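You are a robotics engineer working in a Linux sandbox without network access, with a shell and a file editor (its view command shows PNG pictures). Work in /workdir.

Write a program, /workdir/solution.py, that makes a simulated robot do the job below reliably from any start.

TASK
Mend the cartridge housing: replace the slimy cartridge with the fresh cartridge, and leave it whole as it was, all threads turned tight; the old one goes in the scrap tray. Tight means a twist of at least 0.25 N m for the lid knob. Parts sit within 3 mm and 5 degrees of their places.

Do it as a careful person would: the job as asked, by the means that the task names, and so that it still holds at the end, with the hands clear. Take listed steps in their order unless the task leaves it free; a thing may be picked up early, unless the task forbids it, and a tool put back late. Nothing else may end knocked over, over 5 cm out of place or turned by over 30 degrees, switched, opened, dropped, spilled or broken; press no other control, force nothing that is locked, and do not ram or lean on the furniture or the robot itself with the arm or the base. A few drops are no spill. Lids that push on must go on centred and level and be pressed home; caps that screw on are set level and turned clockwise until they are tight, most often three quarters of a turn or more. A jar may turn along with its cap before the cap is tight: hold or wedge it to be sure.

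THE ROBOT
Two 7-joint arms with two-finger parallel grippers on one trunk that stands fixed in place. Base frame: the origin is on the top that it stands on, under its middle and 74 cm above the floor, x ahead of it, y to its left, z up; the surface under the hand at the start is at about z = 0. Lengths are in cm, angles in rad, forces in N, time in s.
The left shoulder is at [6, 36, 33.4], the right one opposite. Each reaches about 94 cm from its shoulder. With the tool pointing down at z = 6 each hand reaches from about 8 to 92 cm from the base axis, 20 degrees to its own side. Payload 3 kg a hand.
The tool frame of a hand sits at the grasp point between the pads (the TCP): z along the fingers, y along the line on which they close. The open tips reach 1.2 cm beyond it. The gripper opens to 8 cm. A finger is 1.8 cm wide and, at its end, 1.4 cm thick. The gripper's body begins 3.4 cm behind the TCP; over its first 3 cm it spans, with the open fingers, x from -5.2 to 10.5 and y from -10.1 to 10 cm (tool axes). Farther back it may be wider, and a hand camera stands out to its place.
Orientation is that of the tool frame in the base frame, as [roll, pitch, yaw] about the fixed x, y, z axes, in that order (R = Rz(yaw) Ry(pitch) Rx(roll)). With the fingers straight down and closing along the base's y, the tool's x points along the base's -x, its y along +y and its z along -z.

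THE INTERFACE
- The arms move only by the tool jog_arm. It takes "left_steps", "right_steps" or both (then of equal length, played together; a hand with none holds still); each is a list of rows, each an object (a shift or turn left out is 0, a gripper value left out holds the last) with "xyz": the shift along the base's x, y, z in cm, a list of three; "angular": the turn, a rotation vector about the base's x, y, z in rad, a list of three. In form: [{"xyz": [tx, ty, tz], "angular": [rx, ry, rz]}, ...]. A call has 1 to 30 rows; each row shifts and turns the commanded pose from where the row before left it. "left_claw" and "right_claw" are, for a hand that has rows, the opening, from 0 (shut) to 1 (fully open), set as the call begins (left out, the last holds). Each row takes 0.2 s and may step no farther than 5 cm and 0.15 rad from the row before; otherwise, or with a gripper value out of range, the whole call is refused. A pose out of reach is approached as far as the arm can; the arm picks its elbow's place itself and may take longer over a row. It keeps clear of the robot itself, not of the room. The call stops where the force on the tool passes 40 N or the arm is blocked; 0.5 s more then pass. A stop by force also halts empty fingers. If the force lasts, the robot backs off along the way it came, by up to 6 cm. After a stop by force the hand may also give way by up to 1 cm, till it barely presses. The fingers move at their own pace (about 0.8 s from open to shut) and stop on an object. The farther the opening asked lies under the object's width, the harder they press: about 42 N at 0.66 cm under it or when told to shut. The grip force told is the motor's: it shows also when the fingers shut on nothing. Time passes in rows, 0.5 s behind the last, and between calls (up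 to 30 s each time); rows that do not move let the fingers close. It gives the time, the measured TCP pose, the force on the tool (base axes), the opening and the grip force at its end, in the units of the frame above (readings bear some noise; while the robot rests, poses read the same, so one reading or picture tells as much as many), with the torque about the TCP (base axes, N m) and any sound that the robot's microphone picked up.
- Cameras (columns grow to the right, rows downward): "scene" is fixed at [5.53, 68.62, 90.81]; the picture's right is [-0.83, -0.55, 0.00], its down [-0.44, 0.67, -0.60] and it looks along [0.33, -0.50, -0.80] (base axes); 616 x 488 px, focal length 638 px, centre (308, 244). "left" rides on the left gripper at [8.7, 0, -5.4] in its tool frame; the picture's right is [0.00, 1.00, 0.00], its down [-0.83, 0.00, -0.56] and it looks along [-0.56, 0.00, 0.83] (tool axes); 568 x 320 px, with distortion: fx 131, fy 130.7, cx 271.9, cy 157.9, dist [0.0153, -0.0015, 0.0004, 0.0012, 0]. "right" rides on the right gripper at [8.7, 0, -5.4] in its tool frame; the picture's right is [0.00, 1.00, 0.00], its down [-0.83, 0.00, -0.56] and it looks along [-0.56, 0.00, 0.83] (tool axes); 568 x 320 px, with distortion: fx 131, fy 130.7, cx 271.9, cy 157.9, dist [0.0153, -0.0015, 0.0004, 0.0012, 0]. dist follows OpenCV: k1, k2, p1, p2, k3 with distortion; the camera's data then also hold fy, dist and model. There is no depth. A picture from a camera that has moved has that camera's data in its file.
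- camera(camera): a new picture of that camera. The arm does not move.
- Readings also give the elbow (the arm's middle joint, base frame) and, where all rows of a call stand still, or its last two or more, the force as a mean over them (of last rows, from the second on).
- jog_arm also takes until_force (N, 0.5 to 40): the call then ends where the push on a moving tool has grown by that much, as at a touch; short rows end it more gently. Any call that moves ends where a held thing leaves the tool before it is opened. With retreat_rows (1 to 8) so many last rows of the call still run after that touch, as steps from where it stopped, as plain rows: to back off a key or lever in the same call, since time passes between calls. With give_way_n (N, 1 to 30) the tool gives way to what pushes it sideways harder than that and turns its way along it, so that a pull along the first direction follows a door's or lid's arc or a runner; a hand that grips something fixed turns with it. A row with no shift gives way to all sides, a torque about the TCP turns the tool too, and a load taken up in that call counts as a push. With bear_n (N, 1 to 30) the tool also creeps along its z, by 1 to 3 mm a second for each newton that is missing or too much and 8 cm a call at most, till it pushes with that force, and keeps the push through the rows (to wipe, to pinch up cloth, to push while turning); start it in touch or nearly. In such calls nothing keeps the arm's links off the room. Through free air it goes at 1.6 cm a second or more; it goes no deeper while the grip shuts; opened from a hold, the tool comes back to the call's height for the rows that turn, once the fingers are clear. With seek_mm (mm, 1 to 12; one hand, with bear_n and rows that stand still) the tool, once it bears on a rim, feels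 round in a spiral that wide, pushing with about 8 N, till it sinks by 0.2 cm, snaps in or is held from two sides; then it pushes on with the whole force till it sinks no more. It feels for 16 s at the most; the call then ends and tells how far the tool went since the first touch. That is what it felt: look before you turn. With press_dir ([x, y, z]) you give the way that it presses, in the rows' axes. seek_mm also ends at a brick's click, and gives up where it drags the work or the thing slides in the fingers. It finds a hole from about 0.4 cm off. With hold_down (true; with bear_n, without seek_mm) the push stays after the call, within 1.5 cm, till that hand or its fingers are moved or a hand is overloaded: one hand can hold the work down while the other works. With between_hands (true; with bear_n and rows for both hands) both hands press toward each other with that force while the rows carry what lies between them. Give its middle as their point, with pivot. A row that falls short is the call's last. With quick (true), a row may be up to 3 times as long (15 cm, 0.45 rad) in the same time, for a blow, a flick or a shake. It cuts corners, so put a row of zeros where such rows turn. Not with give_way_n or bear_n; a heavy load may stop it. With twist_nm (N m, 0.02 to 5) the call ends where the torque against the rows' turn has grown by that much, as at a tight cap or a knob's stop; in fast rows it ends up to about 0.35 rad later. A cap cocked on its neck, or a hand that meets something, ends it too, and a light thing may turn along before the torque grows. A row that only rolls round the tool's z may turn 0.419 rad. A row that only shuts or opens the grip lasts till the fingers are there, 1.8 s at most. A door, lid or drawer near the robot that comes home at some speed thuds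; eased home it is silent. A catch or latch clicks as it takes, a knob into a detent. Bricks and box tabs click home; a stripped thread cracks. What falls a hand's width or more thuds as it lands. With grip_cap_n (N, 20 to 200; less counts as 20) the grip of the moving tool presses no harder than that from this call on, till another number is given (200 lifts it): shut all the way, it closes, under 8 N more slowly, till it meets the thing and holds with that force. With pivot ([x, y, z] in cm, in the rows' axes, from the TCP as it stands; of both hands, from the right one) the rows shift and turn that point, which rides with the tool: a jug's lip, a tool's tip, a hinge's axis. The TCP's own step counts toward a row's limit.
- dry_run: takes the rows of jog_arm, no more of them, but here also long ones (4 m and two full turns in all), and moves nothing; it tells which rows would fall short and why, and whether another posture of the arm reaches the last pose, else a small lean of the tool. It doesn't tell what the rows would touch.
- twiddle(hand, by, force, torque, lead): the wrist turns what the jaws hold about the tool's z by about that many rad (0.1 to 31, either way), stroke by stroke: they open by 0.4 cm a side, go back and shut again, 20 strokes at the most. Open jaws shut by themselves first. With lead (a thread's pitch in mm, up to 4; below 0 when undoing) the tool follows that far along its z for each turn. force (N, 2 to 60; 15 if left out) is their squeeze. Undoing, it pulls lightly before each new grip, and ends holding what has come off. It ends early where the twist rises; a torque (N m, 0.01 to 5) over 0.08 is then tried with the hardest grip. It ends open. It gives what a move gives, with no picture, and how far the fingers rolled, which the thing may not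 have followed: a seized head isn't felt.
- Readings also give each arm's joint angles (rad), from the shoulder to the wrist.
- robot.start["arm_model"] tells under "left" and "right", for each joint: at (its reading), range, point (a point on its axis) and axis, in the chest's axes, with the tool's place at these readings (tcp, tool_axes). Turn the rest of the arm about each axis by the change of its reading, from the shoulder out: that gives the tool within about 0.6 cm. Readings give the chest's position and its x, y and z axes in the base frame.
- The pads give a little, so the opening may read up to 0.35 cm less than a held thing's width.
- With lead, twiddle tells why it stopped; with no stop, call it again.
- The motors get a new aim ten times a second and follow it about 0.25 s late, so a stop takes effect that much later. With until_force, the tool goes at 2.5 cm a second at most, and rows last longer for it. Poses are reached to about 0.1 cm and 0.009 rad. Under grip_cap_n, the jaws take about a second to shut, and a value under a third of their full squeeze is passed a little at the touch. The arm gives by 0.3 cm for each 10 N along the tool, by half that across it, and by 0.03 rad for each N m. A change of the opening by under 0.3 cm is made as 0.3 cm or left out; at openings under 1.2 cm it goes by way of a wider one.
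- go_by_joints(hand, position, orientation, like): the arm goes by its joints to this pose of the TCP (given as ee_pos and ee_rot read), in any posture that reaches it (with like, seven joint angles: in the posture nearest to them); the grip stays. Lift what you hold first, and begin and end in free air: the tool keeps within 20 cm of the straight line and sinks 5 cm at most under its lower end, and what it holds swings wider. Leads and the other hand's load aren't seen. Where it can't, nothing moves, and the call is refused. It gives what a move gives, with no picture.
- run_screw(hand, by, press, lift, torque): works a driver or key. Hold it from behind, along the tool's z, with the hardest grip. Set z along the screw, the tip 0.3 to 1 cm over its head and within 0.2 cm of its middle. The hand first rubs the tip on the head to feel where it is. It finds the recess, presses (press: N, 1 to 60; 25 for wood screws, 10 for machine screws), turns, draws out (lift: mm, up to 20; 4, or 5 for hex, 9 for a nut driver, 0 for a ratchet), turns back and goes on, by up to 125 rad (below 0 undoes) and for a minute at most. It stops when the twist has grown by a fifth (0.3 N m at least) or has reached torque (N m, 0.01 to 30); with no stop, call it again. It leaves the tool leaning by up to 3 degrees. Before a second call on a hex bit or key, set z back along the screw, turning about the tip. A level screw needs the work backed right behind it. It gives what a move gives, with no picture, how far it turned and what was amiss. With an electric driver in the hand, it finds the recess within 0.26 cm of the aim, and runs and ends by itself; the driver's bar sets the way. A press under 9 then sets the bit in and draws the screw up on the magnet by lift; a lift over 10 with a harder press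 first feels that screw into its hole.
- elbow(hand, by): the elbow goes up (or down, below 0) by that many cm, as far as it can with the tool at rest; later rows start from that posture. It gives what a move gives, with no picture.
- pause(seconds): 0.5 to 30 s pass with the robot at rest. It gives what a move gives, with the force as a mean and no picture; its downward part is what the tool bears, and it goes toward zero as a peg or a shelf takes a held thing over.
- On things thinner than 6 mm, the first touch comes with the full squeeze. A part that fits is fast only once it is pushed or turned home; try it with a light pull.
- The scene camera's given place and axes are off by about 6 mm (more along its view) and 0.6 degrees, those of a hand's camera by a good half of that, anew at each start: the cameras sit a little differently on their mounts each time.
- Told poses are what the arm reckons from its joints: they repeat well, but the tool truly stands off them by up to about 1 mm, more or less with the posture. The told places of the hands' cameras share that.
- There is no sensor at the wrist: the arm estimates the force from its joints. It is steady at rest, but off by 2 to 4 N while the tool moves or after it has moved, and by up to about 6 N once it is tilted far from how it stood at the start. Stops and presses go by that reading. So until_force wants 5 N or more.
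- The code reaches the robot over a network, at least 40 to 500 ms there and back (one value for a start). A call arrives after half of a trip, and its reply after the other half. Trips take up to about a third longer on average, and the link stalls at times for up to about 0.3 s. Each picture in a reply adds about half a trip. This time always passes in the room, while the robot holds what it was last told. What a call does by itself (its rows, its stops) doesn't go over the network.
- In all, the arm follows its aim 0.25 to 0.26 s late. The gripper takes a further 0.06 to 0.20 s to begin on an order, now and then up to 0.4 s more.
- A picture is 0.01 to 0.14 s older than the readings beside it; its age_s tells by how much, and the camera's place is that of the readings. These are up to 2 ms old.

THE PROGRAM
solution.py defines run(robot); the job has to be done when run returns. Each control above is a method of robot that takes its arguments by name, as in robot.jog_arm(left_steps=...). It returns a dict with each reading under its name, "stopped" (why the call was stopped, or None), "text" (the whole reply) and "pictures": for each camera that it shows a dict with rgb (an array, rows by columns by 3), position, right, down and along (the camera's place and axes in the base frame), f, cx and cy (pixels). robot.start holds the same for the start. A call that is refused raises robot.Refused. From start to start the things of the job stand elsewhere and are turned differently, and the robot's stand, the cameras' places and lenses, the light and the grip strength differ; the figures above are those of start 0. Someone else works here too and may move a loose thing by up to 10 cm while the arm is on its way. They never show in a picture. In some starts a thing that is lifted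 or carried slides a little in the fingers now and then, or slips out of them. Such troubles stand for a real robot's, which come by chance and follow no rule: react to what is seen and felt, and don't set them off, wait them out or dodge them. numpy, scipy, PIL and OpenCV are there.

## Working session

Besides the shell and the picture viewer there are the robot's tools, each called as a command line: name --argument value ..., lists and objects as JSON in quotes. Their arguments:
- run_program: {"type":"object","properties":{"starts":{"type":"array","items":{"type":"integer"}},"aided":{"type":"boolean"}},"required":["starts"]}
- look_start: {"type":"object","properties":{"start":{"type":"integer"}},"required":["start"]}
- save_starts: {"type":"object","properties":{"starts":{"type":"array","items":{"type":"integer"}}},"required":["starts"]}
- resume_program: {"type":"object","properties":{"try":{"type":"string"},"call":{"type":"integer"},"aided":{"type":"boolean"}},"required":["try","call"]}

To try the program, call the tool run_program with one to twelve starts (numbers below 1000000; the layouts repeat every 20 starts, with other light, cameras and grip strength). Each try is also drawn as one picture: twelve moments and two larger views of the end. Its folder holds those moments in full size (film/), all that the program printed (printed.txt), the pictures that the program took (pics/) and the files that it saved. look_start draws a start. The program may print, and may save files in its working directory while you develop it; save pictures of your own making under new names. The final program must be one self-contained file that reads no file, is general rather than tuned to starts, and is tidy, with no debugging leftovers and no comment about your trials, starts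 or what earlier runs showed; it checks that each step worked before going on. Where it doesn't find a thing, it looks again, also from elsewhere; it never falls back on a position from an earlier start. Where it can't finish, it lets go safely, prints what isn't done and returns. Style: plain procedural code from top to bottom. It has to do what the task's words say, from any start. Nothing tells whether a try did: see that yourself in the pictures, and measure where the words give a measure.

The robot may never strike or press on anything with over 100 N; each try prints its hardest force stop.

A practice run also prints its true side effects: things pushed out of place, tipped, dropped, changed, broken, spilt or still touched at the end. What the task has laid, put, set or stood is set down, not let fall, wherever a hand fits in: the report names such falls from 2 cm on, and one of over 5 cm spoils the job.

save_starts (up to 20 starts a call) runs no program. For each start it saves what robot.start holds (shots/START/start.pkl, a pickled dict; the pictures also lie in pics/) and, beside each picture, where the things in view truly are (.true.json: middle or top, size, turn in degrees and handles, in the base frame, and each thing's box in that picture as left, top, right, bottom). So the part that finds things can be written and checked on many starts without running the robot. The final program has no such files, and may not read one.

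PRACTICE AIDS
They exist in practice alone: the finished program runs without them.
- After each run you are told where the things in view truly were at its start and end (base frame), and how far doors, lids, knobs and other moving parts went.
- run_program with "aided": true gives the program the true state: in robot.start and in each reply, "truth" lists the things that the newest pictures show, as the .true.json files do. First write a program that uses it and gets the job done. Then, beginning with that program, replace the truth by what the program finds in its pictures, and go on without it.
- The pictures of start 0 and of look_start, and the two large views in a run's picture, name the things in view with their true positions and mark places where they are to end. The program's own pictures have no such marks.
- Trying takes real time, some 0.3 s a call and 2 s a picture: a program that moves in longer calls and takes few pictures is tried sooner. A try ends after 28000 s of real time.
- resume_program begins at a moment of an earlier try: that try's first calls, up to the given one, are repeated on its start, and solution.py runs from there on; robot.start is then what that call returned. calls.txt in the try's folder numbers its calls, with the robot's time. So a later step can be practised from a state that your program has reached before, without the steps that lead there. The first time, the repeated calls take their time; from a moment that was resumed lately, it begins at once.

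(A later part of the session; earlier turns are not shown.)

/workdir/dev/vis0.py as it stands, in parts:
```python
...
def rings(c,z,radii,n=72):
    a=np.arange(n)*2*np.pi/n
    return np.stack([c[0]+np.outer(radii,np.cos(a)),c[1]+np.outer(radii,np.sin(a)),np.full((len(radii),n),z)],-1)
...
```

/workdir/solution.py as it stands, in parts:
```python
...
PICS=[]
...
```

View /workdir/pics/m.png

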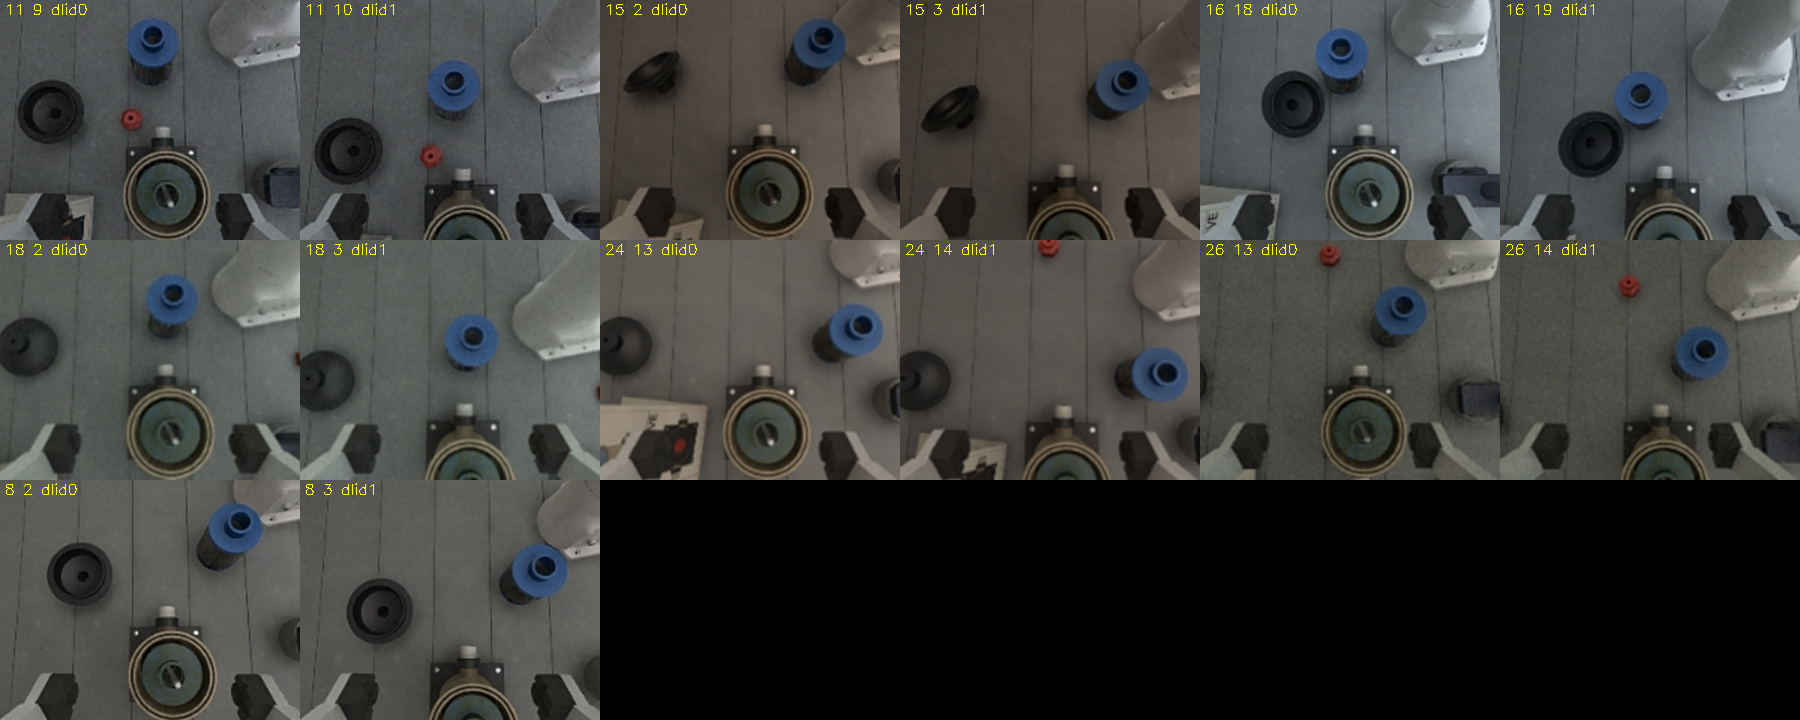

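```bash
cd /workdir; cat > dev/main.py <<'E'
"""Swap the cartridge of the housing.

Knob and lid are set aside, the slimy cartridge goes into the tray and the fresh one
into the tank, then the lid is seated and the knob turned tight. Lengths are in cm.
A hand's pose is (place, yaw, lean): the hand leans back towards the heading of its yaw.
"""
import cv2
import numpy as np
from scipy.spatial.transform import Rotation

SHOULDER = {'left': np.array([6.0, 36.0]), 'right': np.array([6.0, -36.0])}
PARK = {'left': np.array([28.0, 62.0, 45.0]), 'right': np.array([28.0, -62.0, 45.0])}
MIDDLE_YAW = {'left': -0.8, 'right': 0.8}  # middle of the wrist's range, from the arm's bearing
CAMERA_IN_TOOL = np.array([8.7, 0.0, -5.4])
LEAN = 0.715  # the camera looks down, and the palm clears the tank's rod
FAR_LIMIT = 72.0  # the hands stay in front of the wall
ROD_TOP = 19.7
TRAY_FLOOR = 0.4
STILL = {'xyz': [0.0, 0.0, 0.0]}

# Heights count from a part's foot. seat: the foot's height in the housing. edge: radius and height
# of the rim that is measured. face: height of the coloured top, and a ring on it and one around it.
CARTRIDGE = dict(radius=4.8, height=12.5, grip=12.15, lean=LEAN, seat=2.0, edge=(4.76, 10.5),
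                 face=(10.5, 2.6, 4.4, 5.3, 6.5))
PARTS = {
    'knob': dict(radius=2.6, height=2.8, grip=1.8, lean=0.0, seat=18.5, edge=(2.36, 2.8),
                 face=(2.5, 0.0, 2.1, 3.0, 4.5)),
    'lid': dict(radius=6.8, height=5.8, grip=4.9, lean=0.0, seat=12.7, edge=(2.08, 5.8),
                face=(2.0, 3.2, 6.0, 7.6, 9.2)),
    'old cartridge': CARTRIDGE,
    'fresh cartridge': CARTRIDGE,
    'tank': dict(radius=7.2, height=13.5, seat=0.0, edge=(6.03, 13.5), face=(13.5, 5.0, 6.7, 7.5, 9.0)),
    'tray': dict(radius=10.5, height=3.0, seat=0.0, face=(1.5, 0.0, 7.5, 11.0, 13.0)),
}
# Ranges of (red - green) / sum, (green - blue) / sum and brightness, all against the bare table.
COLOURS = {
    'knob': ((0.15, -0.06, 0.2), (1.0, 0.06, 2.0)),
    'lid': ((-0.03, -0.04, 0.0), (0.03, 0.03, 0.64)),
    'old cartridge': ((-0.15, -0.05, 0.3), (-0.02, 0.07, 1.3)),
    'fresh cartridge': ((-0.3, -0.4, 0.3), (-0.035, -0.075, 2.0)),
    'tank': ((0.005, 0.022, 0.2), (0.06, 0.125, 1.5)),
    'tray': ((0.035, 0.115, 0.4), (0.15, 0.4, 2.0)),
    'table': ((-0.02, -0.02, 0.62), (0.016, 0.018, 1.35)),
}
# The mix of red, green and blue that falls most from a part's top to what lies beyond its edge.
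CONTRAST = {'knob': (1, -1, 0), 'lid': (1, 1, 1), 'old cartridge': (-1, 1, 0),
            'fresh cartridge': (-1, 0, 1), 'tank': (1, 1, 1)}

CELL = 0.25
GRID = np.stack(np.meshgrid(np.arange(0.0, 76.0, CELL), np.arange(-66.0, 66.0, CELL), indexing='ij'), -1)
TURN = np.arange(72) * np.pi / 36
HAND = np.array(
    [(0, y, z) for y, z in ((-4.5, 1), (4.5, 1), (-7, -2), (7, -2))]
    + [(x, y, z) for x, z in ((-3, -3.4), (3, -3.4), (-4, -6.5), (4, -6.5)) for y in (-10, -6, -2, 2, 6, 10)]
    + [(x, y, z) for x in (-5.2, 7, 10.5) for y in (-3, 3) for z in (-4.2, -8)]
    + [(6.5 * np.cos(a), 6.5 * np.sin(a), z) for a in TURN[::9] for z in (-12, -17, -22, -28)])

readings = {}  # the robot's newest readings
where = {}  # the place of each thing's foot
mounted = []  # the parts in the housing, from the bottom up
lobe = {}  # the heading of one of the knob's six lobes
camera_shift = {}  # each hand camera's error, in its tool frame
room = {}  # the table's clutter


class Stuck(Exception):
    pass


# Geometry

def at(xy, z):
    return np.array([xy[0], xy[1], z], float)


def apart(a, b):
    return np.linalg.norm(np.asarray(a)[..., :2] - np.asarray(b)[..., :2], axis=-1)


def heading(yaw):
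    return np.array([np.cos(yaw), np.sin(yaw), 0.0])


def bearing(hand, place):
    return np.arctan2(place[1] - SHOULDER[hand][1], place[0] - SHOULDER[hand][0])


def attitude(yaw, lean):
    return Rotation.from_euler('ZY', [yaw, lean + np.pi])


def plane(z):
    return np.dstack([GRID, np.full(GRID.shape[:2], z)])


def circles(middle, radii):
    return middle + np.multiply.outer(radii, np.stack([np.cos(TURN), np.sin(TURN), 0 * TURN], -1))


def off_line(points, a, b):
    """The level distance of points from the stretch between a and b."""
    span = b[:2] - a[:2]
    share = np.clip((points[..., :2] - a[:2]) @ span / (span @ span + 1e-9), 0, 1)
    return apart(points, a[:2] + share[..., None] * span)


def obstacles(but=None):
    """Everything on the table as upright cylinders: rows of x, y, radius, top."""
    rows = [(*foot[:2], PARTS[kind]['radius'], foot[2] + PARTS[kind]['height'])
            for kind, foot in where.items() if kind != but]
    if 'tank' in where:
        rows += [(*where['tank'][:2], 0.6, ROD_TOP), (*where['tank'][:2], 11.5, 6.0)]
    if 'clutter' not in room:
        return np.array([(35.0, 0.0, 100.0, 30.0)])
    tops = room['clutter'][::8, ::8]
    return np.vstack([rows, np.column_stack([GRID[::8, ::8][tops > 0], np.ones((tops > 0).sum()), tops[tops > 0]])])


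def tallest(a, b, reach, but=None):
    """The top of the tallest thing within reach of the stretch between a and b."""
    things = obstacles(but)
    return things[off_line(things, a, b) < things[:, 2] + reach, 3].max(initial=0.0)


def crowding(target, but):
    """How badly the hand at this pose crowds the things on the table and the wall."""
    place, yaw, lean = target
    points = place + attitude(yaw, lean).apply(HAND)
    things = obstacles(but)
    beside = np.maximum(apart(points[:, None], things) - things[:, 2], 0)
    gap = np.hypot(beside, np.maximum(points[:, None, 2] - things[:, 3], 0)).min(1)
    return (np.maximum(3.0 - gap, 0) ** 2).sum() / 4 + 10 * np.maximum(points[:, 0] - FAR_LIMIT, 0).sum()


# Moving

def pose(hand):
    place = np.array(readings[hand + '_ee_pos'], float)
    axes = Rotation.from_euler('xyz', readings[hand + '_ee_rot']).as_matrix()
    yaw = np.arctan2(-axes[0, 1], axes[1, 1])
    lean = np.arctan2(-axes[:, 2] @ heading(yaw), -axes[2, 2])
    wound = bearing(hand, place) - readings[hand + '_joint angles'][6]
    return place, yaw + 2 * np.pi * np.round((wound - yaw) / (2 * np.pi)), lean


def rows_through(hand, way, step, turn):
    """Rows that lead from the hand's pose through the poses of a way, with a halt at each."""
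    place, yaw, lean = pose(hand)
    before = Rotation.from_euler('xyz', readings[hand + '_ee_rot'])
    rows = []
    for to_place, to_yaw, to_lean in way:
        count = int(max(np.linalg.norm(to_place - place) / step, np.hypot(to_yaw - yaw, to_lean - lean) / turn)) + 1
        for share in np.arange(1, count + 1) / count:
            after = attitude(yaw + share * (to_yaw - yaw), lean + share * (to_lean - lean))
            rows.append({'xyz': ((to_place - place) / count).tolist(),
                         'angular': (after * before.inv()).as_rotvec().tolist()})
            before = after
        rows.append(STILL)
        place, yaw, lean = to_place, to_yaw, to_lean
    return rows


def move(robot, hand, way, step=3.5, **options):
    """Go through the poses of a way. True if the hand got to the last."""
    rows = rows_through(hand, way, step, 0.11) + [STILL]
    for first in range(0, len(rows), 30):
        readings.update(robot.jog_arm(**{hand + '_steps': rows[first:first + 30]}, **options))
        if readings['stopped']:
            return False
    place, yaw, lean = pose(hand)
    return np.linalg.norm(place - way[-1][0]) < 0.5 and np.hypot(yaw - way[-1][1], lean - way[-1][2]) < 0.06


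def in_reach(robot, hand, way):
    rows = [row for row in rows_through(hand, way, 30.0, 0.6) if row is not STILL]
    return 'every row is in reach' in robot.dry_run(**{hand + '_steps': rows})['text']


def feel_down(robot, hand, target, step=1.0):
    """Sink to a pose, stopping at a touch. True if nothing was in the way."""
    for _ in range(4):
        before = pose(hand)[0][2]
        if move(robot, hand, [target], step, until_force=8):
            return True
        if before - pose(hand)[0][2] < 0.3 or 'left the tool' in (readings['stopped'] or ''):
            break
    return False


def jaws(robot, hand, opening):
    readings.update(robot.jog_arm(**{hand + '_steps': [STILL] * 4, hand + '_claw': opening / 8.0}))


def holds(hand):
    return 3.3 < readings[hand + '_finger_gap'] < 5.4 and readings[hand + '_grip_force'] > 5


def raised(target, z):
    return at(target[0], max(target[0][2], z)), target[1], target[2]


def way_over(start, target):
    """The way of an empty hand up, across and to above the target."""
    z = max(tallest(start[0], target[0], 13.0) + 3.0, 17.0)
    return [raised(start, z), raised(target, z)]


def yaws(hand, place, first=0.0, step=np.pi / 12):
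    """The yaws first + n * step that the wrist allows at a place."""
    every = first + step * np.arange(-60, 61)
    return every[np.abs(every - bearing(hand, place) - MIDDLE_YAW[hand]) < 2.6]


def best_way(robot, hand, targets, way_to, but, liked_yaw):
    """The way to that of the targets which leaves most room and is in reach, or None."""
    def cost(target):
        place, yaw, _ = target
        wound = abs(yaw - bearing(hand, place) - MIDDLE_YAW[hand])
        return crowding(target, but) + 0.5 * abs(yaw - liked_yaw) + max(wound - 1.5, 0) + 0.2 * place[2]

    for target in sorted(targets, key=cost)[:30]:
        way = way_to(target)
        if in_reach(robot, hand, way):
            return way
    return None


def park(robot, hand):
    if np.linalg.norm(pose(hand)[0] - PARK[hand]) < 2.0:
        return
    target = (PARK[hand], 0.0, 0.0)
    if not move(robot, hand, way_over(pose(hand), target), **{hand + '_claw': 1.0}):
        move(robot, hand, [raised(pose(hand), 40.0)])
        readings.update(robot.go_by_joints(hand=hand, position=PARK[hand].tolist(), orientation=[np.pi, 0.0, np.pi],
                                           like=robot.start[hand + '_joint angles']))
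    if np.linalg.norm(pose(hand)[0] - PARK[hand]) > 5.0:
        raise Stuck('the %s hand cannot get out of the way' % hand)


def other(hand):
    return 'left' if hand == 'right' else 'right'


def go(robot, hand, targets, liked_yaw=None):
    """Take the empty hand to the best of some poses, the other hand parked."""
    park(robot, other(hand))
    for _ in range(3):
        start = pose(hand)
        way = best_way(robot, hand, targets, lambda target: way_over(start, target) + [target], None,
                       start[1] if liked_yaw is None else liked_yaw)
        if way and move(robot, hand, way[:-1], **{hand + '_claw': 1.0}):
            if way[-1][0][2] < pose(hand)[0][2] - 0.3:
                feel_down(robot, hand, way[-1])
            return
        park(robot, hand)
    raise Stuck('a place to look from is out of reach')


# Reading pictures

def project(picture, points):
    rays = points - picture['position']
    depth = np.maximum(rays @ picture['along'], 1e-3)
    x, y = rays @ picture['right'] / depth, rays @ picture['down'] / depth
    k1, k2, p1, p2, k3 = picture['dist']
    r2 = np.minimum(x * x + y * y, 9.0)
    gain = 1 + r2 * (k1 + r2 * (k2 + r2 * k3))
    u = picture['f'] * (x * gain + 2 * p1 * x * y + p2 * (r2 + 2 * x * x)) + picture['cx']
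    v = picture['fy'] * (y * gain + p1 * (r2 + 2 * y * y) + 2 * p2 * x * y) + picture['cy']
    return u.astype(np.float32), v.astype(np.float32)


def sample(picture, image, points):
    """The values of an image, laid over the picture, at points in the room."""
    return cv2.remap(image.astype(np.float32), *project(picture, points), cv2.INTER_LINEAR, borderValue=0)


def snap(robot, hand):
    """A picture from a hand, with its colours measured against the table's."""
    picture = dict(robot.camera(camera=hand)['pictures'][hand])
    tool = Rotation.from_euler('xyz', readings[hand + '_ee_rot'])
    picture['position'] = picture['position'] + tool.apply(camera_shift.get(hand, np.zeros(3)))
    rgb = picture['rgb'].astype(np.float32)
    v, u = np.indices(rgb.shape[:2]) - np.array([picture['cy'], picture['cx']])[:, None, None]
    picture['open'] = (v < 22) | ((v < 85) & (np.abs(u) < 40))  # not behind the gripper
    table = plane(0.0)[40:240:4, 84:444:4]
    rgb /= np.median(sample(picture, rgb, table)[sample(picture, picture['open'], table) > 0.99], axis=0)
    red, green, blue = cv2.split(cv2.GaussianBlur(rgb, (0, 0), 1.0))
    total = red + green + blue + 0.05
    picture['rgb'] = rgb
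    picture['hue'] = np.dstack([(red - green) / total, (green - blue) / total, total / 3])
    return picture


def coloured(picture, kind):
    low, high = COLOURS[kind]
    return ((picture['hue'] > low) & (picture['hue'] < high)).all(-1) & picture['open']


def ring_mean(values, inner, outer):
    steps = np.arange(-int(outer / CELL), int(outer / CELL) + 1) * CELL
    radius = np.hypot(*np.meshgrid(steps, steps))
    ring = ((radius >= inner) & (radius <= outer)).astype(np.float32)
    return cv2.filter2D(values, -1, ring / ring.sum(), borderType=cv2.BORDER_CONSTANT)


def likeness(picture, kind, foot_z):
    """For each cell of the table, how much the picture looks like that thing standing there."""
    height, *rings = PARTS[kind]['face']
    colour = sample(picture, coloured(picture, kind), plane(foot_z + height))
    return ring_mean(colour, *rings[:2]) - ring_mean(colour, *rings[2:])


def sighting(pictures, kind, foot_z, allowed=True):
    """The score and the place of the best match of a thing among the allowed cells."""
    score = np.mean([likeness(picture, kind, foot_z) for picture in pictures], axis=0) * allowed
    best = np.unravel_index(np.argmax(score), score.shape)
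    return score[best], at(GRID[best], foot_z)


def outline(picture, kind, foot):
    """Fit a part's round edge, seen from above: its foot and a lobe's heading, or None."""
    radius, height = PARTS[kind]['edge']
    middle = foot + [0, 0, height]
    radii = radius + np.arange(-0.7, 0.71, 0.04)
    terms = np.stack([1 + 0 * TURN, np.cos(TURN), np.sin(TURN), np.cos(6 * TURN), np.sin(6 * TURN)], 1)
    image = picture['rgb'] @ np.array(CONTRAST[kind], np.float32)
    for _ in range(5):
        values = cv2.GaussianBlur(sample(picture, image, circles(middle, radii)), (0, 0), 0.7, sigmaY=1.5)
        fall = np.maximum(values[:-1] - values[1:], 0)
        steep = (fall / (fall.max(0) + 1e-9)) ** 4 + 1e-9
        edge = (radii[1:] - 0.02) @ steep / steep.sum(0)
        trust = np.ones(len(TURN))
        for _ in range(6):
            fit = np.linalg.lstsq(terms * trust[:, None], edge * trust, rcond=None)[0]
            miss = edge - terms @ fit
            trust = 1 / np.hypot(1, miss / 0.05)
        middle = middle + [fit[1], fit[2], 0]
    if np.mean(np.abs(miss) < 0.12) < 0.66:
        return None
    middle = picture['position'] + (middle - picture['position']) * radius / fit[0]
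    return middle - [0, 0, height], np.arctan2(fit[4], fit[3]) / 6


def tray_outline(picture, foot):
    """The foot of the square tray near a place, or None."""
    yellow = (sample(picture, coloured(picture, 'tray'), plane(3.0)) > 0.5) & (apart(GRID, foot) < 12.5)
    if not yellow.any():
        return None
    middle, sides, _ = cv2.minAreaRect(GRID[yellow].astype(np.float32))
    return (at(middle, 0.0), 0.0) if 12.5 < min(sides) and max(sides) < 17.5 else None


# Finding things

def view_from(robot, hand, xy, heights, lean=LEAN, liked_yaw=None):
    """A picture with the camera above a point, from the lowest height that leaves room."""
    targets = [(at(xy, z) - attitude(yaw, lean).apply(CAMERA_IN_TOOL), yaw, lean)
               for z in heights for yaw in yaws(hand, xy)]
    go(robot, hand, targets, liked_yaw)
    return snap(robot, hand)


def look_at(robot, hand, kind, liked_yaw=None):
    low = 36.0 if kind == 'tray' or apart(where[kind], where['tank']) < 8 else PARTS[kind]['height'] + 17.0
    return view_from(robot, hand, where[kind], (low, low + 10.0), liked_yaw=liked_yaw)


def overview(robot, again=False):
    """Two pictures of the whole table; when looking again, from other places."""
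    places = ((32.0, -34.0), (30.0, 4.0)) if again else ((42.0, -22.0), (42.0, 12.0))
    return [view_from(robot, 'right', xy, (56.0,), 0.35, 0.0) for xy in places]


def survey(robot):
    """Find the housing by its knob, the fresh cartridge and the tray, and map the other clutter."""
    pictures = []
    for again in (False, True):
        pictures += overview(robot, again)
        seen = {kind: sighting(pictures, kind, z)
                for kind, z in (('knob', PARTS['knob']['seat']), ('fresh cartridge', 0.0), ('tray', 0.0))}
        if min(score for score, _ in seen.values()) > 0.55:
            break
    for kind, (score, foot) in seen.items():
        if score < 0.2:
            raise Stuck('the %s is not to be seen' % kind)
        where[kind] = foot
    mounted.extend(['old cartridge', 'lid', 'knob'])
    note_housing(where['knob'])
    bare = (apart(GRID, where['tank']) < 13.0) | (apart(GRID, where['fresh cartridge']) < 8.0)
    for picture in pictures:
        bare |= sample(picture, coloured(picture, 'table') | coloured(picture, 'tray'), plane(0.0)) > 0.5
    busy = cv2.medianBlur((~bare).astype(np.uint8), 7)
    # What is neither table nor a known thing counts as a heap with steep sides.
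    room['clutter'] = np.minimum(2.75 * CELL * cv2.distanceTransform(busy, cv2.DIST_L2, 5), 27.0)


def note_housing(xy):
    where['tank'] = at(xy, 0.0)
    for kind in mounted:
        where[kind] = at(xy, PARTS[kind]['seat'])


def best_guess(pictures, kind, reach):
    """The score and the place of the best match within reach of where a thing was."""
    near = apart(GRID, where[kind]) < reach
    if kind in mounted or kind == 'tank':
        return sighting(pictures, kind, PARTS[kind]['seat'], near)
    from_tank = apart(GRID, where['tank'])
    guesses = [sighting(pictures, kind, 0.0, near & (from_tank > 8.0) & (room['clutter'] < 9.0))]
    if kind != 'tray':
        guesses.append(sighting(pictures, kind, PARTS[kind]['seat'], near & (from_tank < 3.0)))
    return max(guesses, key=lambda guess: guess[0])


def measure(picture, kind, foot):
    return tray_outline(picture, foot) if kind == 'tray' else outline(picture, kind, foot)


def top_part():
    return mounted[-1] if mounted and mounted[-1] in ('knob', 'lid') else 'tank'


def calibrate(robot, hand):
    """Measure the error of a hand's camera: seen from three sides, the housing must stay put."""
    kind = top_part()
    for _ in range(3):
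        terms, seen = [], []
        for turn in (-1.1, 0.0, 1.1):
            picture = look_at(robot, hand, kind, bearing(hand, where['tank']) + turn)
            score, foot = best_guess([picture], kind, 13.0)
            fit = measure(picture, kind, foot) if score > 0.3 else None
            if fit:
                note_housing(fit[0])
                tool = Rotation.from_euler('xyz', readings[hand + '_ee_rot']).as_matrix()
                terms.append(np.hstack([np.eye(3, 2), -tool]))
                seen.append(fit[0] - [0, 0, PARTS[kind]['seat']])
        if len(seen) == 3:
            fit, miss = np.linalg.lstsq(np.vstack(terms), np.hstack(seen), rcond=None)[:2]
            if len(miss) and miss[0] < 0.2 ** 2:
                camera_shift[hand] = fit[2:]
                note_housing(fit[:2])
                return
    raise Stuck('the housing cannot be measured')


def hand_for(place):
    return 'left' if place[1] > where['tank'][1] + 9.0 else 'right'


def find(robot, kind, hand=None):
    """Measure a thing from straight above, looking elsewhere if it has gone. True if it stands upright."""
    searches = 0
    for _ in range(8):
        eye = hand or hand_for(where[kind])
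        if eye not in camera_shift:
            calibrate(robot, eye)
        picture = look_at(robot, eye, kind)
        score, foot = best_guess([picture], kind, 25.0)
        if score < 0.3:
            if searches == 2:
                break
            score, foot = best_guess(overview(robot, searches > 0), kind, 200.0)
            searches += 1
            if score > 0.15:
                where[kind] = foot
            continue
        fit = measure(picture, kind, foot)
        if fit:
            foot, lobe[kind] = fit
            floors = (0.0, PARTS[kind]['seat']) if apart(foot, where['tray']) > 6 or kind == 'tray' else (TRAY_FLOOR,)
            foot[2] = next((z for z in floors if abs(foot[2] - z) < 0.45), foot[2])
        where[kind] = foot
        if apart(foot, picture['position']) < 1.5:
            if fit and (kind in mounted or kind == 'tank'):
                note_housing(foot)
                where[kind] = foot
            return bool(fit)
    raise Stuck('the %s is not to be found' % kind)


def free_spot(kind):
    """A bare place near the housing for the right hand to set a part aside."""
    busy = room['clutter'] > 0
    for name, foot in where.items():
        if name != kind:
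            busy = busy | (apart(GRID, foot) < PARTS[name]['radius'] + (3.0 if name == 'tank' else 0.0))
    if kind != 'fresh cartridge':
        busy = busy | (off_line(GRID, where['fresh cartridge'], where['tank']) < 3.0)
    free = CELL * cv2.distanceTransform((~busy).astype(np.uint8), cv2.DIST_L2, 5)
    handy = (apart(GRID, SHOULDER['right']) > 25) & (GRID[..., 1] < where['tank'][1]) & (GRID[..., 0] < FAR_LIMIT - 12)
    cost = apart(GRID, where['tank']) + 4 * np.maximum(PARTS[kind]['radius'] / 2 + 10 - free, 0) + 1000 * ~handy
    best = np.unravel_index(np.argmin(cost), cost.shape)
    if free[best] < PARTS[kind]['radius'] + 1:
        raise Stuck('there is no room to set the %s aside' % kind)
    return at(GRID[best], 0.0)


# Handling things

def grip_pose(kind, foot, yaw, aside=0.1):
    """The hand's pose on a part. A leaning hand keeps a little aside, for the tank's rod."""
    part = PARTS[kind]
    return foot + [0, 0, part['grip']] + heading(yaw) * (aside if part['lean'] else 0.0), yaw, part['lean']


def carry_way(kind, start, target):
    """The way of a held part up, across and to above the target."""
    part = PARTS[kind]
    z = max(tallest(start[0], target[0], part['radius'] + 2.0, kind) + part['grip'] + 1.8,
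            tallest(start[0], target[0], 13.0, kind) + 2.0, start[0][2] + 2.0)
    return [raised(start, z), raised(target, z)]


def plan_carry(robot, hand, kind, goal, start, lead_in=()):
    targets = [grip_pose(kind, goal, yaw) for yaw in yaws(hand, goal, start[1])]
    return best_way(robot, hand, targets, lambda target: [*lead_in, *carry_way(kind, start, target), target],
                    kind, start[1])


def on_housing(foot):
    return apart(foot, where['tank']) < 3.0


def pick(robot, hand, kind):
    """Grip a part that has just been measured; the knob is undone from its rod. True if it is held."""
    park(robot, other(hand))
    foot, start = where[kind], pose(hand)
    choice = yaws(hand, foot, lobe[kind] + np.pi / 6, np.pi / 3) if kind == 'knob' else yaws(hand, foot)
    way = best_way(robot, hand, [grip_pose(kind, foot, yaw, 0.5) for yaw in choice],
                   lambda target: way_over(start, target) + [target, raised(target, target[0][2] + 22.0)],
                   kind, bearing(hand, where['tank']) if kind in ('knob', 'lid') else start[1])
    if way is None:
        park(robot, hand)
        return False
    opening = 6.4 if PARTS[kind]['lean'] else 7.0
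    if move(robot, hand, way[:2], **{hand + '_claw': opening / 8.0}):
        feel_down(robot, hand, way[2])
        if np.linalg.norm(pose(hand)[0] - way[2][0]) < 0.5:
            move(robot, hand, [grip_pose(kind, foot, way[2][1])])
            if kind == 'knob' and on_housing(foot):
                undo_knob(robot, hand)
            else:
                jaws(robot, hand, 0.0)
            if holds(hand):
                return True
    let_go(robot, hand)
    return False


def undo_knob(robot, hand):
    for _ in range(4):
        readings.update(robot.twiddle(hand=hand, by=-14, force=20, lead=-1.25))
        if 'come off' in (readings['stopped'] or ''):
            jaws(robot, hand, 0.0)
            return
    jaws(robot, hand, 7.0)


def tighten_knob(robot, hand):
    """Run the knob down its rod. True once a further twist no longer moves it."""
    for _ in range(4):
        readings.update(robot.twiddle(hand=hand, by=14, force=20, lead=1.25, torque=0.5))
        if readings['stopped']:
            readings.update(robot.twiddle(hand=hand, by=0.6, force=20, lead=1.25, torque=0.45))
            if 'torque asked for' in (readings['stopped'] or '') and readings['fingers rolled'] < 0.25:
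                return True
    return False


def let_go(robot, hand):
    if readings[hand + '_finger_gap'] < 6.0:
        jaws(robot, hand, 6.4)
    place, yaw, lean = pose(hand)
    move(robot, hand, [(place + heading(yaw) * 0.7 * lean + [0, 0, 5.0], yaw, lean)], 2.0)


def lower(robot, hand, target):
    """Lower a held part till it rests. Tells how far above the target that is."""
    place, yaw, lean = target
    if feel_down(robot, hand, (place + [0, 0, 2.0], yaw, lean)) and holds(hand):
        feel_down(robot, hand, (place - [0, 0, 0.6], yaw, lean), 0.25)
    return pose(hand)[0][2] - place[2]


def set_down(robot, hand, kind, goal):
    """Carry a held part to a goal and lower it. True if it rests there at the right height."""
    way = plan_carry(robot, hand, kind, goal, pose(hand))
    if way is None or not move(robot, hand, way[:-1], 3.0) or not holds(hand):
        return False
    high = lower(robot, hand, way[-1])
    if 0.45 < high < 2.5 and holds(hand) and on_housing(goal):
        readings.update(robot.jog_arm(**{hand + '_steps': [STILL] * 3}, bear_n=10, seek_mm=4, press_dir=[0, 0, -1]))
        high = pose(hand)[0][2] - way[-1][0][2]
    return holds(hand) and high < (0.45 if on_housing(goal) else 0.9)


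def shift(robot, hand, kind, goal):
    """Take a measured part to a goal. True if it was left there, the knob turned tight."""
    if not pick(robot, hand, kind):
        return False
    if kind in mounted:
        mounted.remove(kind)
    screw = kind == 'knob' and on_housing(goal)
    done = set_down(robot, hand, kind, goal + [0, 0, 0.5 * screw])
    if done and screw:
        place, yaw, lean = pose(hand)
        move(robot, hand, [(at(goal, place[2]), yaw, lean)])
        done = tighten_knob(robot, hand)
    elif not done and holds(hand):
        if not set_down(robot, hand, kind, free_spot(kind)) and holds(hand):
            raise Stuck('the %s cannot be set down' % kind)
    where[kind] = goal.copy() if done else at(pose(hand)[0], 0.0)
    let_go(robot, hand)
    return done


def find_upright(robot, kind, hand=None):
    if not find(robot, kind, hand):
        raise Stuck('the %s has fallen over' % kind)


def set_aside(robot, kind):
    for _ in range(5):
        find_upright(robot, kind)
        if where[kind][2] < 0.2 and apart(where[kind], where['tank']) > 14.0 and hand_for(where[kind]) == 'right':
            return
        shift(robot, hand_for(where[kind]), kind, free_spot(kind))
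    raise Stuck('the %s cannot be taken off' % kind)


def scrap(robot, kind):
    for _ in range(5):
        find_upright(robot, 'tray')
        find_upright(robot, kind, 'left' if where[kind][1] > -20 else 'right')
        if apart(where[kind], where['tray']) < 3.2 and where[kind][2] < 1.0:
            return
        shift(robot, 'left' if where[kind][1] > -20 else 'right', kind, where['tray'] + [0, 0, TRAY_FLOOR])
    raise Stuck('the %s cannot be put into the tray' % kind)


def fit(robot, kind):
    for _ in range(5):
        hand = hand_for(where[kind])
        find_upright(robot, top_part(), hand)
        goal = at(where['tank'], PARTS[kind]['seat'])
        find_upright(robot, kind)
        done = shift(robot, hand_for(where[kind]), kind, goal)
        find_upright(robot, kind, hand if done else None)
        if (done or kind != 'knob') and apart(where[kind], goal) < 0.25 and where[kind][2] == goal[2]:
            mounted.append(kind)
            return
        if kind != 'fresh cartridge' and on_housing(where[kind]):
            set_aside(robot, kind)
    raise Stuck('the %s does not go into its place' % kind)


def run(robot):
    readings.update(robot.start)
    steps = [('take the knob off', set_aside, 'knob'), ('take the lid off', set_aside, 'lid'),
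             ('scrap the old cartridge', scrap, 'old cartridge'), ('put the fresh cartridge in', fit, 'fresh cartridge'),
             ('put the lid on', fit, 'lid'), ('turn the knob tight', fit, 'knob')]
    try:
        survey(robot)
        while steps:
            _, action, kind = steps[0]
            action(robot, kind)
            steps.pop(0)
        print('Done: the fresh cartridge is in, the knob is tight and the old cartridge is in the tray.')
    except (Stuck, robot.Refused) as trouble:
        print('Stopped: %s. Not done: %s.' % (trouble, ', '.join(words for words, _, _ in steps)))
    for hand in ('left', 'right'):
        try:
            if holds(hand):
                place, yaw, lean = pose(hand)
                feel_down(robot, hand, (at(place, 1.0), yaw, lean))
                let_go(robot, hand)
            park(robot, hand)
        except (Stuck, robot.Refused) as trouble:
            print('The %s hand is not parked: %s.' % (hand, trouble))
E
cat > dev/wrap.py <<'E'


# ---- dev wrapper
import pickle, traceback, time as _time
LOG=open('log.txt','w'); PICS=[]; DEPTH=[0]
NAME={'knob':'lid knob','fresh cartridge':'fresh cartridge','old cartridge':'slimy cartridge','lid':'housing lid','tank':'housing tank','tray':'scrap tray'}
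def _f(x):
    if isinstance(x,np.ndarray): return str(np.round(x,2).tolist()) if x.size<8 else 'arr'
    if isinstance(x,(float,np.floating)): return '%.2f'%x
    if isinstance(x,dict): return 'pic' if 'rgb' in x else '{..}'
    if isinstance(x,(list,tuple)): return '('+','.join(_f(y) for y in x[:6])+')' if len(x)<9 else '[%d]'%len(x)
    if callable(x) or hasattr(x,'jog_arm'): return ''
    return str(x)
def log(*a): LOG.write('%6.1f '%readings.get('time',0)+' '*DEPTH[0]+' '.join(str(x) for x in a)+'\n'); LOG.flush()
def tr(kind):
    for x in readings.get('truth') or []:
        if x['name']==NAME.get(kind): return x
def _trace(name,pre=False):
    fn=globals().get(name)
    if fn is None: return
    def w(*a,**k):
        if pre: log('>',name,*[_f(x) for x in a])
        DEPTH[0]+=1
        try: r=fn(*a,**k)
        finally: DEPTH[0]-=1
        extra=''
        if name in('find',):
            t=tr(a[1]); extra='where %s'%_f(where[a[1]])
            if t: extra+=' err %s tilt %s'%(_f(where[a[1]]-np.array(t['centre'][:2]+t['foot_top_z'][:1])),t['tilt'])
        if name=='calibrate': extra=_f(camera_shift[a[1]])
        if name in('feel_down','move','jaws','pick','set_down','lower','undo_knob','tighten_knob'):
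            h=a[1]; extra='at %s gap %s F %s %s %s'%(_f(pose(h)),readings[h+'_finger_gap'],readings[h+'_contact_force'],(readings['stopped'] or '')[:110],readings.get('heard') or '')
        if name=='move' and r: return r
        log(name,*([] if pre else [_f(x) for x in a if not(name=='best_way' and isinstance(x,list))]),'->',_f(r),extra)
        return r
    globals()[name]=w
for n in ('find','calibrate','pick','set_down','shift','set_aside','scrap','fit','survey','stand_up','study','flip','turn_up'): _trace(n,True)
for n in ('best_guess','measure','best_way','feel_down','move','lower','free_spot','undo_knob','tighten_knob'): _trace(n)
_in_reach=in_reach
def in_reach(robot,hand,way):
    r=_in_reach(robot,hand,way)
    if not r: log('unreachable',_f(way[-1]))
    return r
_snap=snap
def snap(robot,hand):
    cam=robot.camera
    class R:
        def camera(s,camera):
            s.r=cam(camera=camera); return s.r
    q=R(); p=_snap(q,hand); readings['truth']=q.r.get('truth')
    raw=dict(q.r['pictures'][hand]); raw['position']=p['position']
    PICS.append({'tag':'t%.0f'%readings['time'],'hand':hand,'pic':raw,'truth':q.r.get('truth'),'pos':readings[hand+'_ee_pos'],'rot':readings[hand+'_ee_rot']})
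    log('snap',len(PICS)-1,hand,_f(p['position']),_f(pose(hand)[1]))
    return p
_set_down=set_down
def set_down(robot,hand,kind,goal):
    r=_set_down(robot,hand,kind,goal)
    if not r: print('t%.0f set_down %s failed, holds %s, at %s'%(readings['time'],kind,holds(hand),_f(pose(hand)[0])))
    return r
_run=run
def run(robot):
    try: _run(robot)
    except Exception: print(traceback.format_exc()[-900:])
    finally:
        pickle.dump(PICS,open('pics.pkl','wb')); pickle.dump({'where':where,'room':room,'shift':camera_shift,'mounted':mounted},open('state.pkl','wb'))
E
cat dev/main.py dev/wrap.py > solution.py; python -c "import solution"; rm -f log.txt; ls
```

```text
crop.py
dev
pics
runs
shots
solution.py
start0
```

run_program --starts '[0,3,7,10]' --aided true

```text
start 0: the program ran to its end; ended at 331 s after 117 calls; force stops 0; side effects: none; picture: runs/019_start0/film.png
truly, at the start (base frame, cm): fresh cartridge middle [24.7, -15.4, 6.3], turned 170.0 degrees; housing lid middle [35.0, 10.0, 15.6], turned -90.0 degrees; lid knob middle [35.0, 10.0, 19.9], turned -90.0 degrees; scrap top [37.7, 37.7, 0.4], turned -98.0 degrees; leaflet middle [60.5, 34.2, 13.3], turned -85.0 degrees; scrap tray middle [37.7, 37.7, 1.5], turned -98.0 degrees; housing tank middle [35.0, 10.0, 9.9], turned -90.0 degrees
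truly, at the end (base frame, cm): fresh cartridge middle [24.7, -15.4, 6.3], turned 170.0 degrees; housing lid middle [53.4, -4.6, 2.9], turned -90.0 degrees; lid knob middle [13.7, 10.1, 1.4], turned -78.0 degrees; slimy cartridge middle [37.9, 37.7, 6.7], turned -90.0 degrees; scrap top [37.7, 37.7, 0.4], turned -98.0 degrees
Stopped: the tray is not to be found. Not done: scrap the old cartridge, put the fresh cartridge in, put the lid on, turn the knob tight.

start 3: the program ran to its end; ended at 216 s after 90 calls; force stops 0; side effects: none; picture: runs/019_start3/film.png
truly, at the start (base frame, cm): fresh cartridge middle [28.9, -19.4, 6.3], turned -129.0 degrees; housing lid middle [25.0, 5.0, 15.6], turned -90.0 degrees; lid knob middle [25.0, 5.0, 19.9], turned -90.0 degrees; scrap top [24.9, 33.4, 0.4], turned -105.0 degrees; leaflet middle [48.6, 28.9, 13.3], turned -90.0 degrees
truly, at the end (base frame, cm): fresh cartridge middle [28.9, -19.4, 6.3], turned -129.0 degrees; housing lid middle [24.9, 5.0, 15.6], turned -90.0 degrees; lid knob middle [42.1, -8.0, 1.4], turned -3.0 degrees; scrap top [24.9, 33.4, 0.4], turned -105.0 degrees
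t203 set_down lid failed, holds True, at [24.89, 4.96, 17.62]
t203 set_down lid failed, holds True, at [24.89, 4.96, 17.62]
Stopped: the lid cannot be set down. Not done: take the lid off, scrap the old cartridge, put the fresh cartridge in, put the lid on, turn the knob tight.

start 7: the program ran to its end; ended at 381 s after 113 calls; force stops 0; side effects: none; picture: runs/019_start7/film.png
truly, at the start (base frame, cm): fresh cartridge middle [33.3, -26.4, 6.3], turned -5.0 degrees; housing lid middle [35.0, -5.0, 15.6], turned -90.0 degrees; lid knob middle [35.0, -5.0, 19.9], turned -90.0 degrees; scrap top [30.5, 22.1, 0.4], turned -82.0 degrees; leaflet middle [65.6, 21.1, 13.3], turned -96.0 degrees
truly, at the end (base frame, cm): fresh cartridge middle [33.3, -26.4, 6.3], turned -5.0 degrees; housing lid middle [51.3, -24.3, 2.9], turned -90.0 degrees; lid knob middle [55.7, -9.1, 1.4], turned -142.0 degrees; slimy cartridge middle [30.7, 22.0, 6.7], turned -90.0 degrees; scrap top [30.5, 22.1, 0.4], turned -82.0 degrees
Stopped: the tray is not to be found. Not done: scrap the old cartridge, put the fresh cartridge in, put the lid on, turn the knob tight.

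start 10: the program ran to its end; ended at 333 s after 113 calls; force stops 0; side effects: none; picture: runs/019_start10/film.png
truly, at the start (base frame, cm): fresh cartridge middle [38.6, -23.7, 6.3], turned 85.0 degrees; housing lid middle [25.0, -5.0, 15.6], turned -90.0 degrees; lid knob middle [25.0, -5.0, 19.9], turned -90.0 degrees; scrap top [24.7, 22.2, 0.4], turned -112.0 degrees; leaflet middle [47.9, 34.0, 13.3], turned -89.0 degrees
truly, at the end (base frame, cm): fresh cartridge middle [38.6, -23.7, 6.3], turned 85.0 degrees; housing lid middle [56.4, -21.4, 2.9], turned -90.0 degrees; lid knob middle [45.7, -9.2, 1.4], turned -98.0 degrees; slimy cartridge middle [24.9, 22.2, 6.7], turned -95.0 degrees; scrap top [24.7, 22.2, 0.4], turned -112.0 degrees
Stopped: the tray is not to be found. Not done: scrap the old cartridge, put the fresh cartridge in, put the lid on, turn the knob tight.
```

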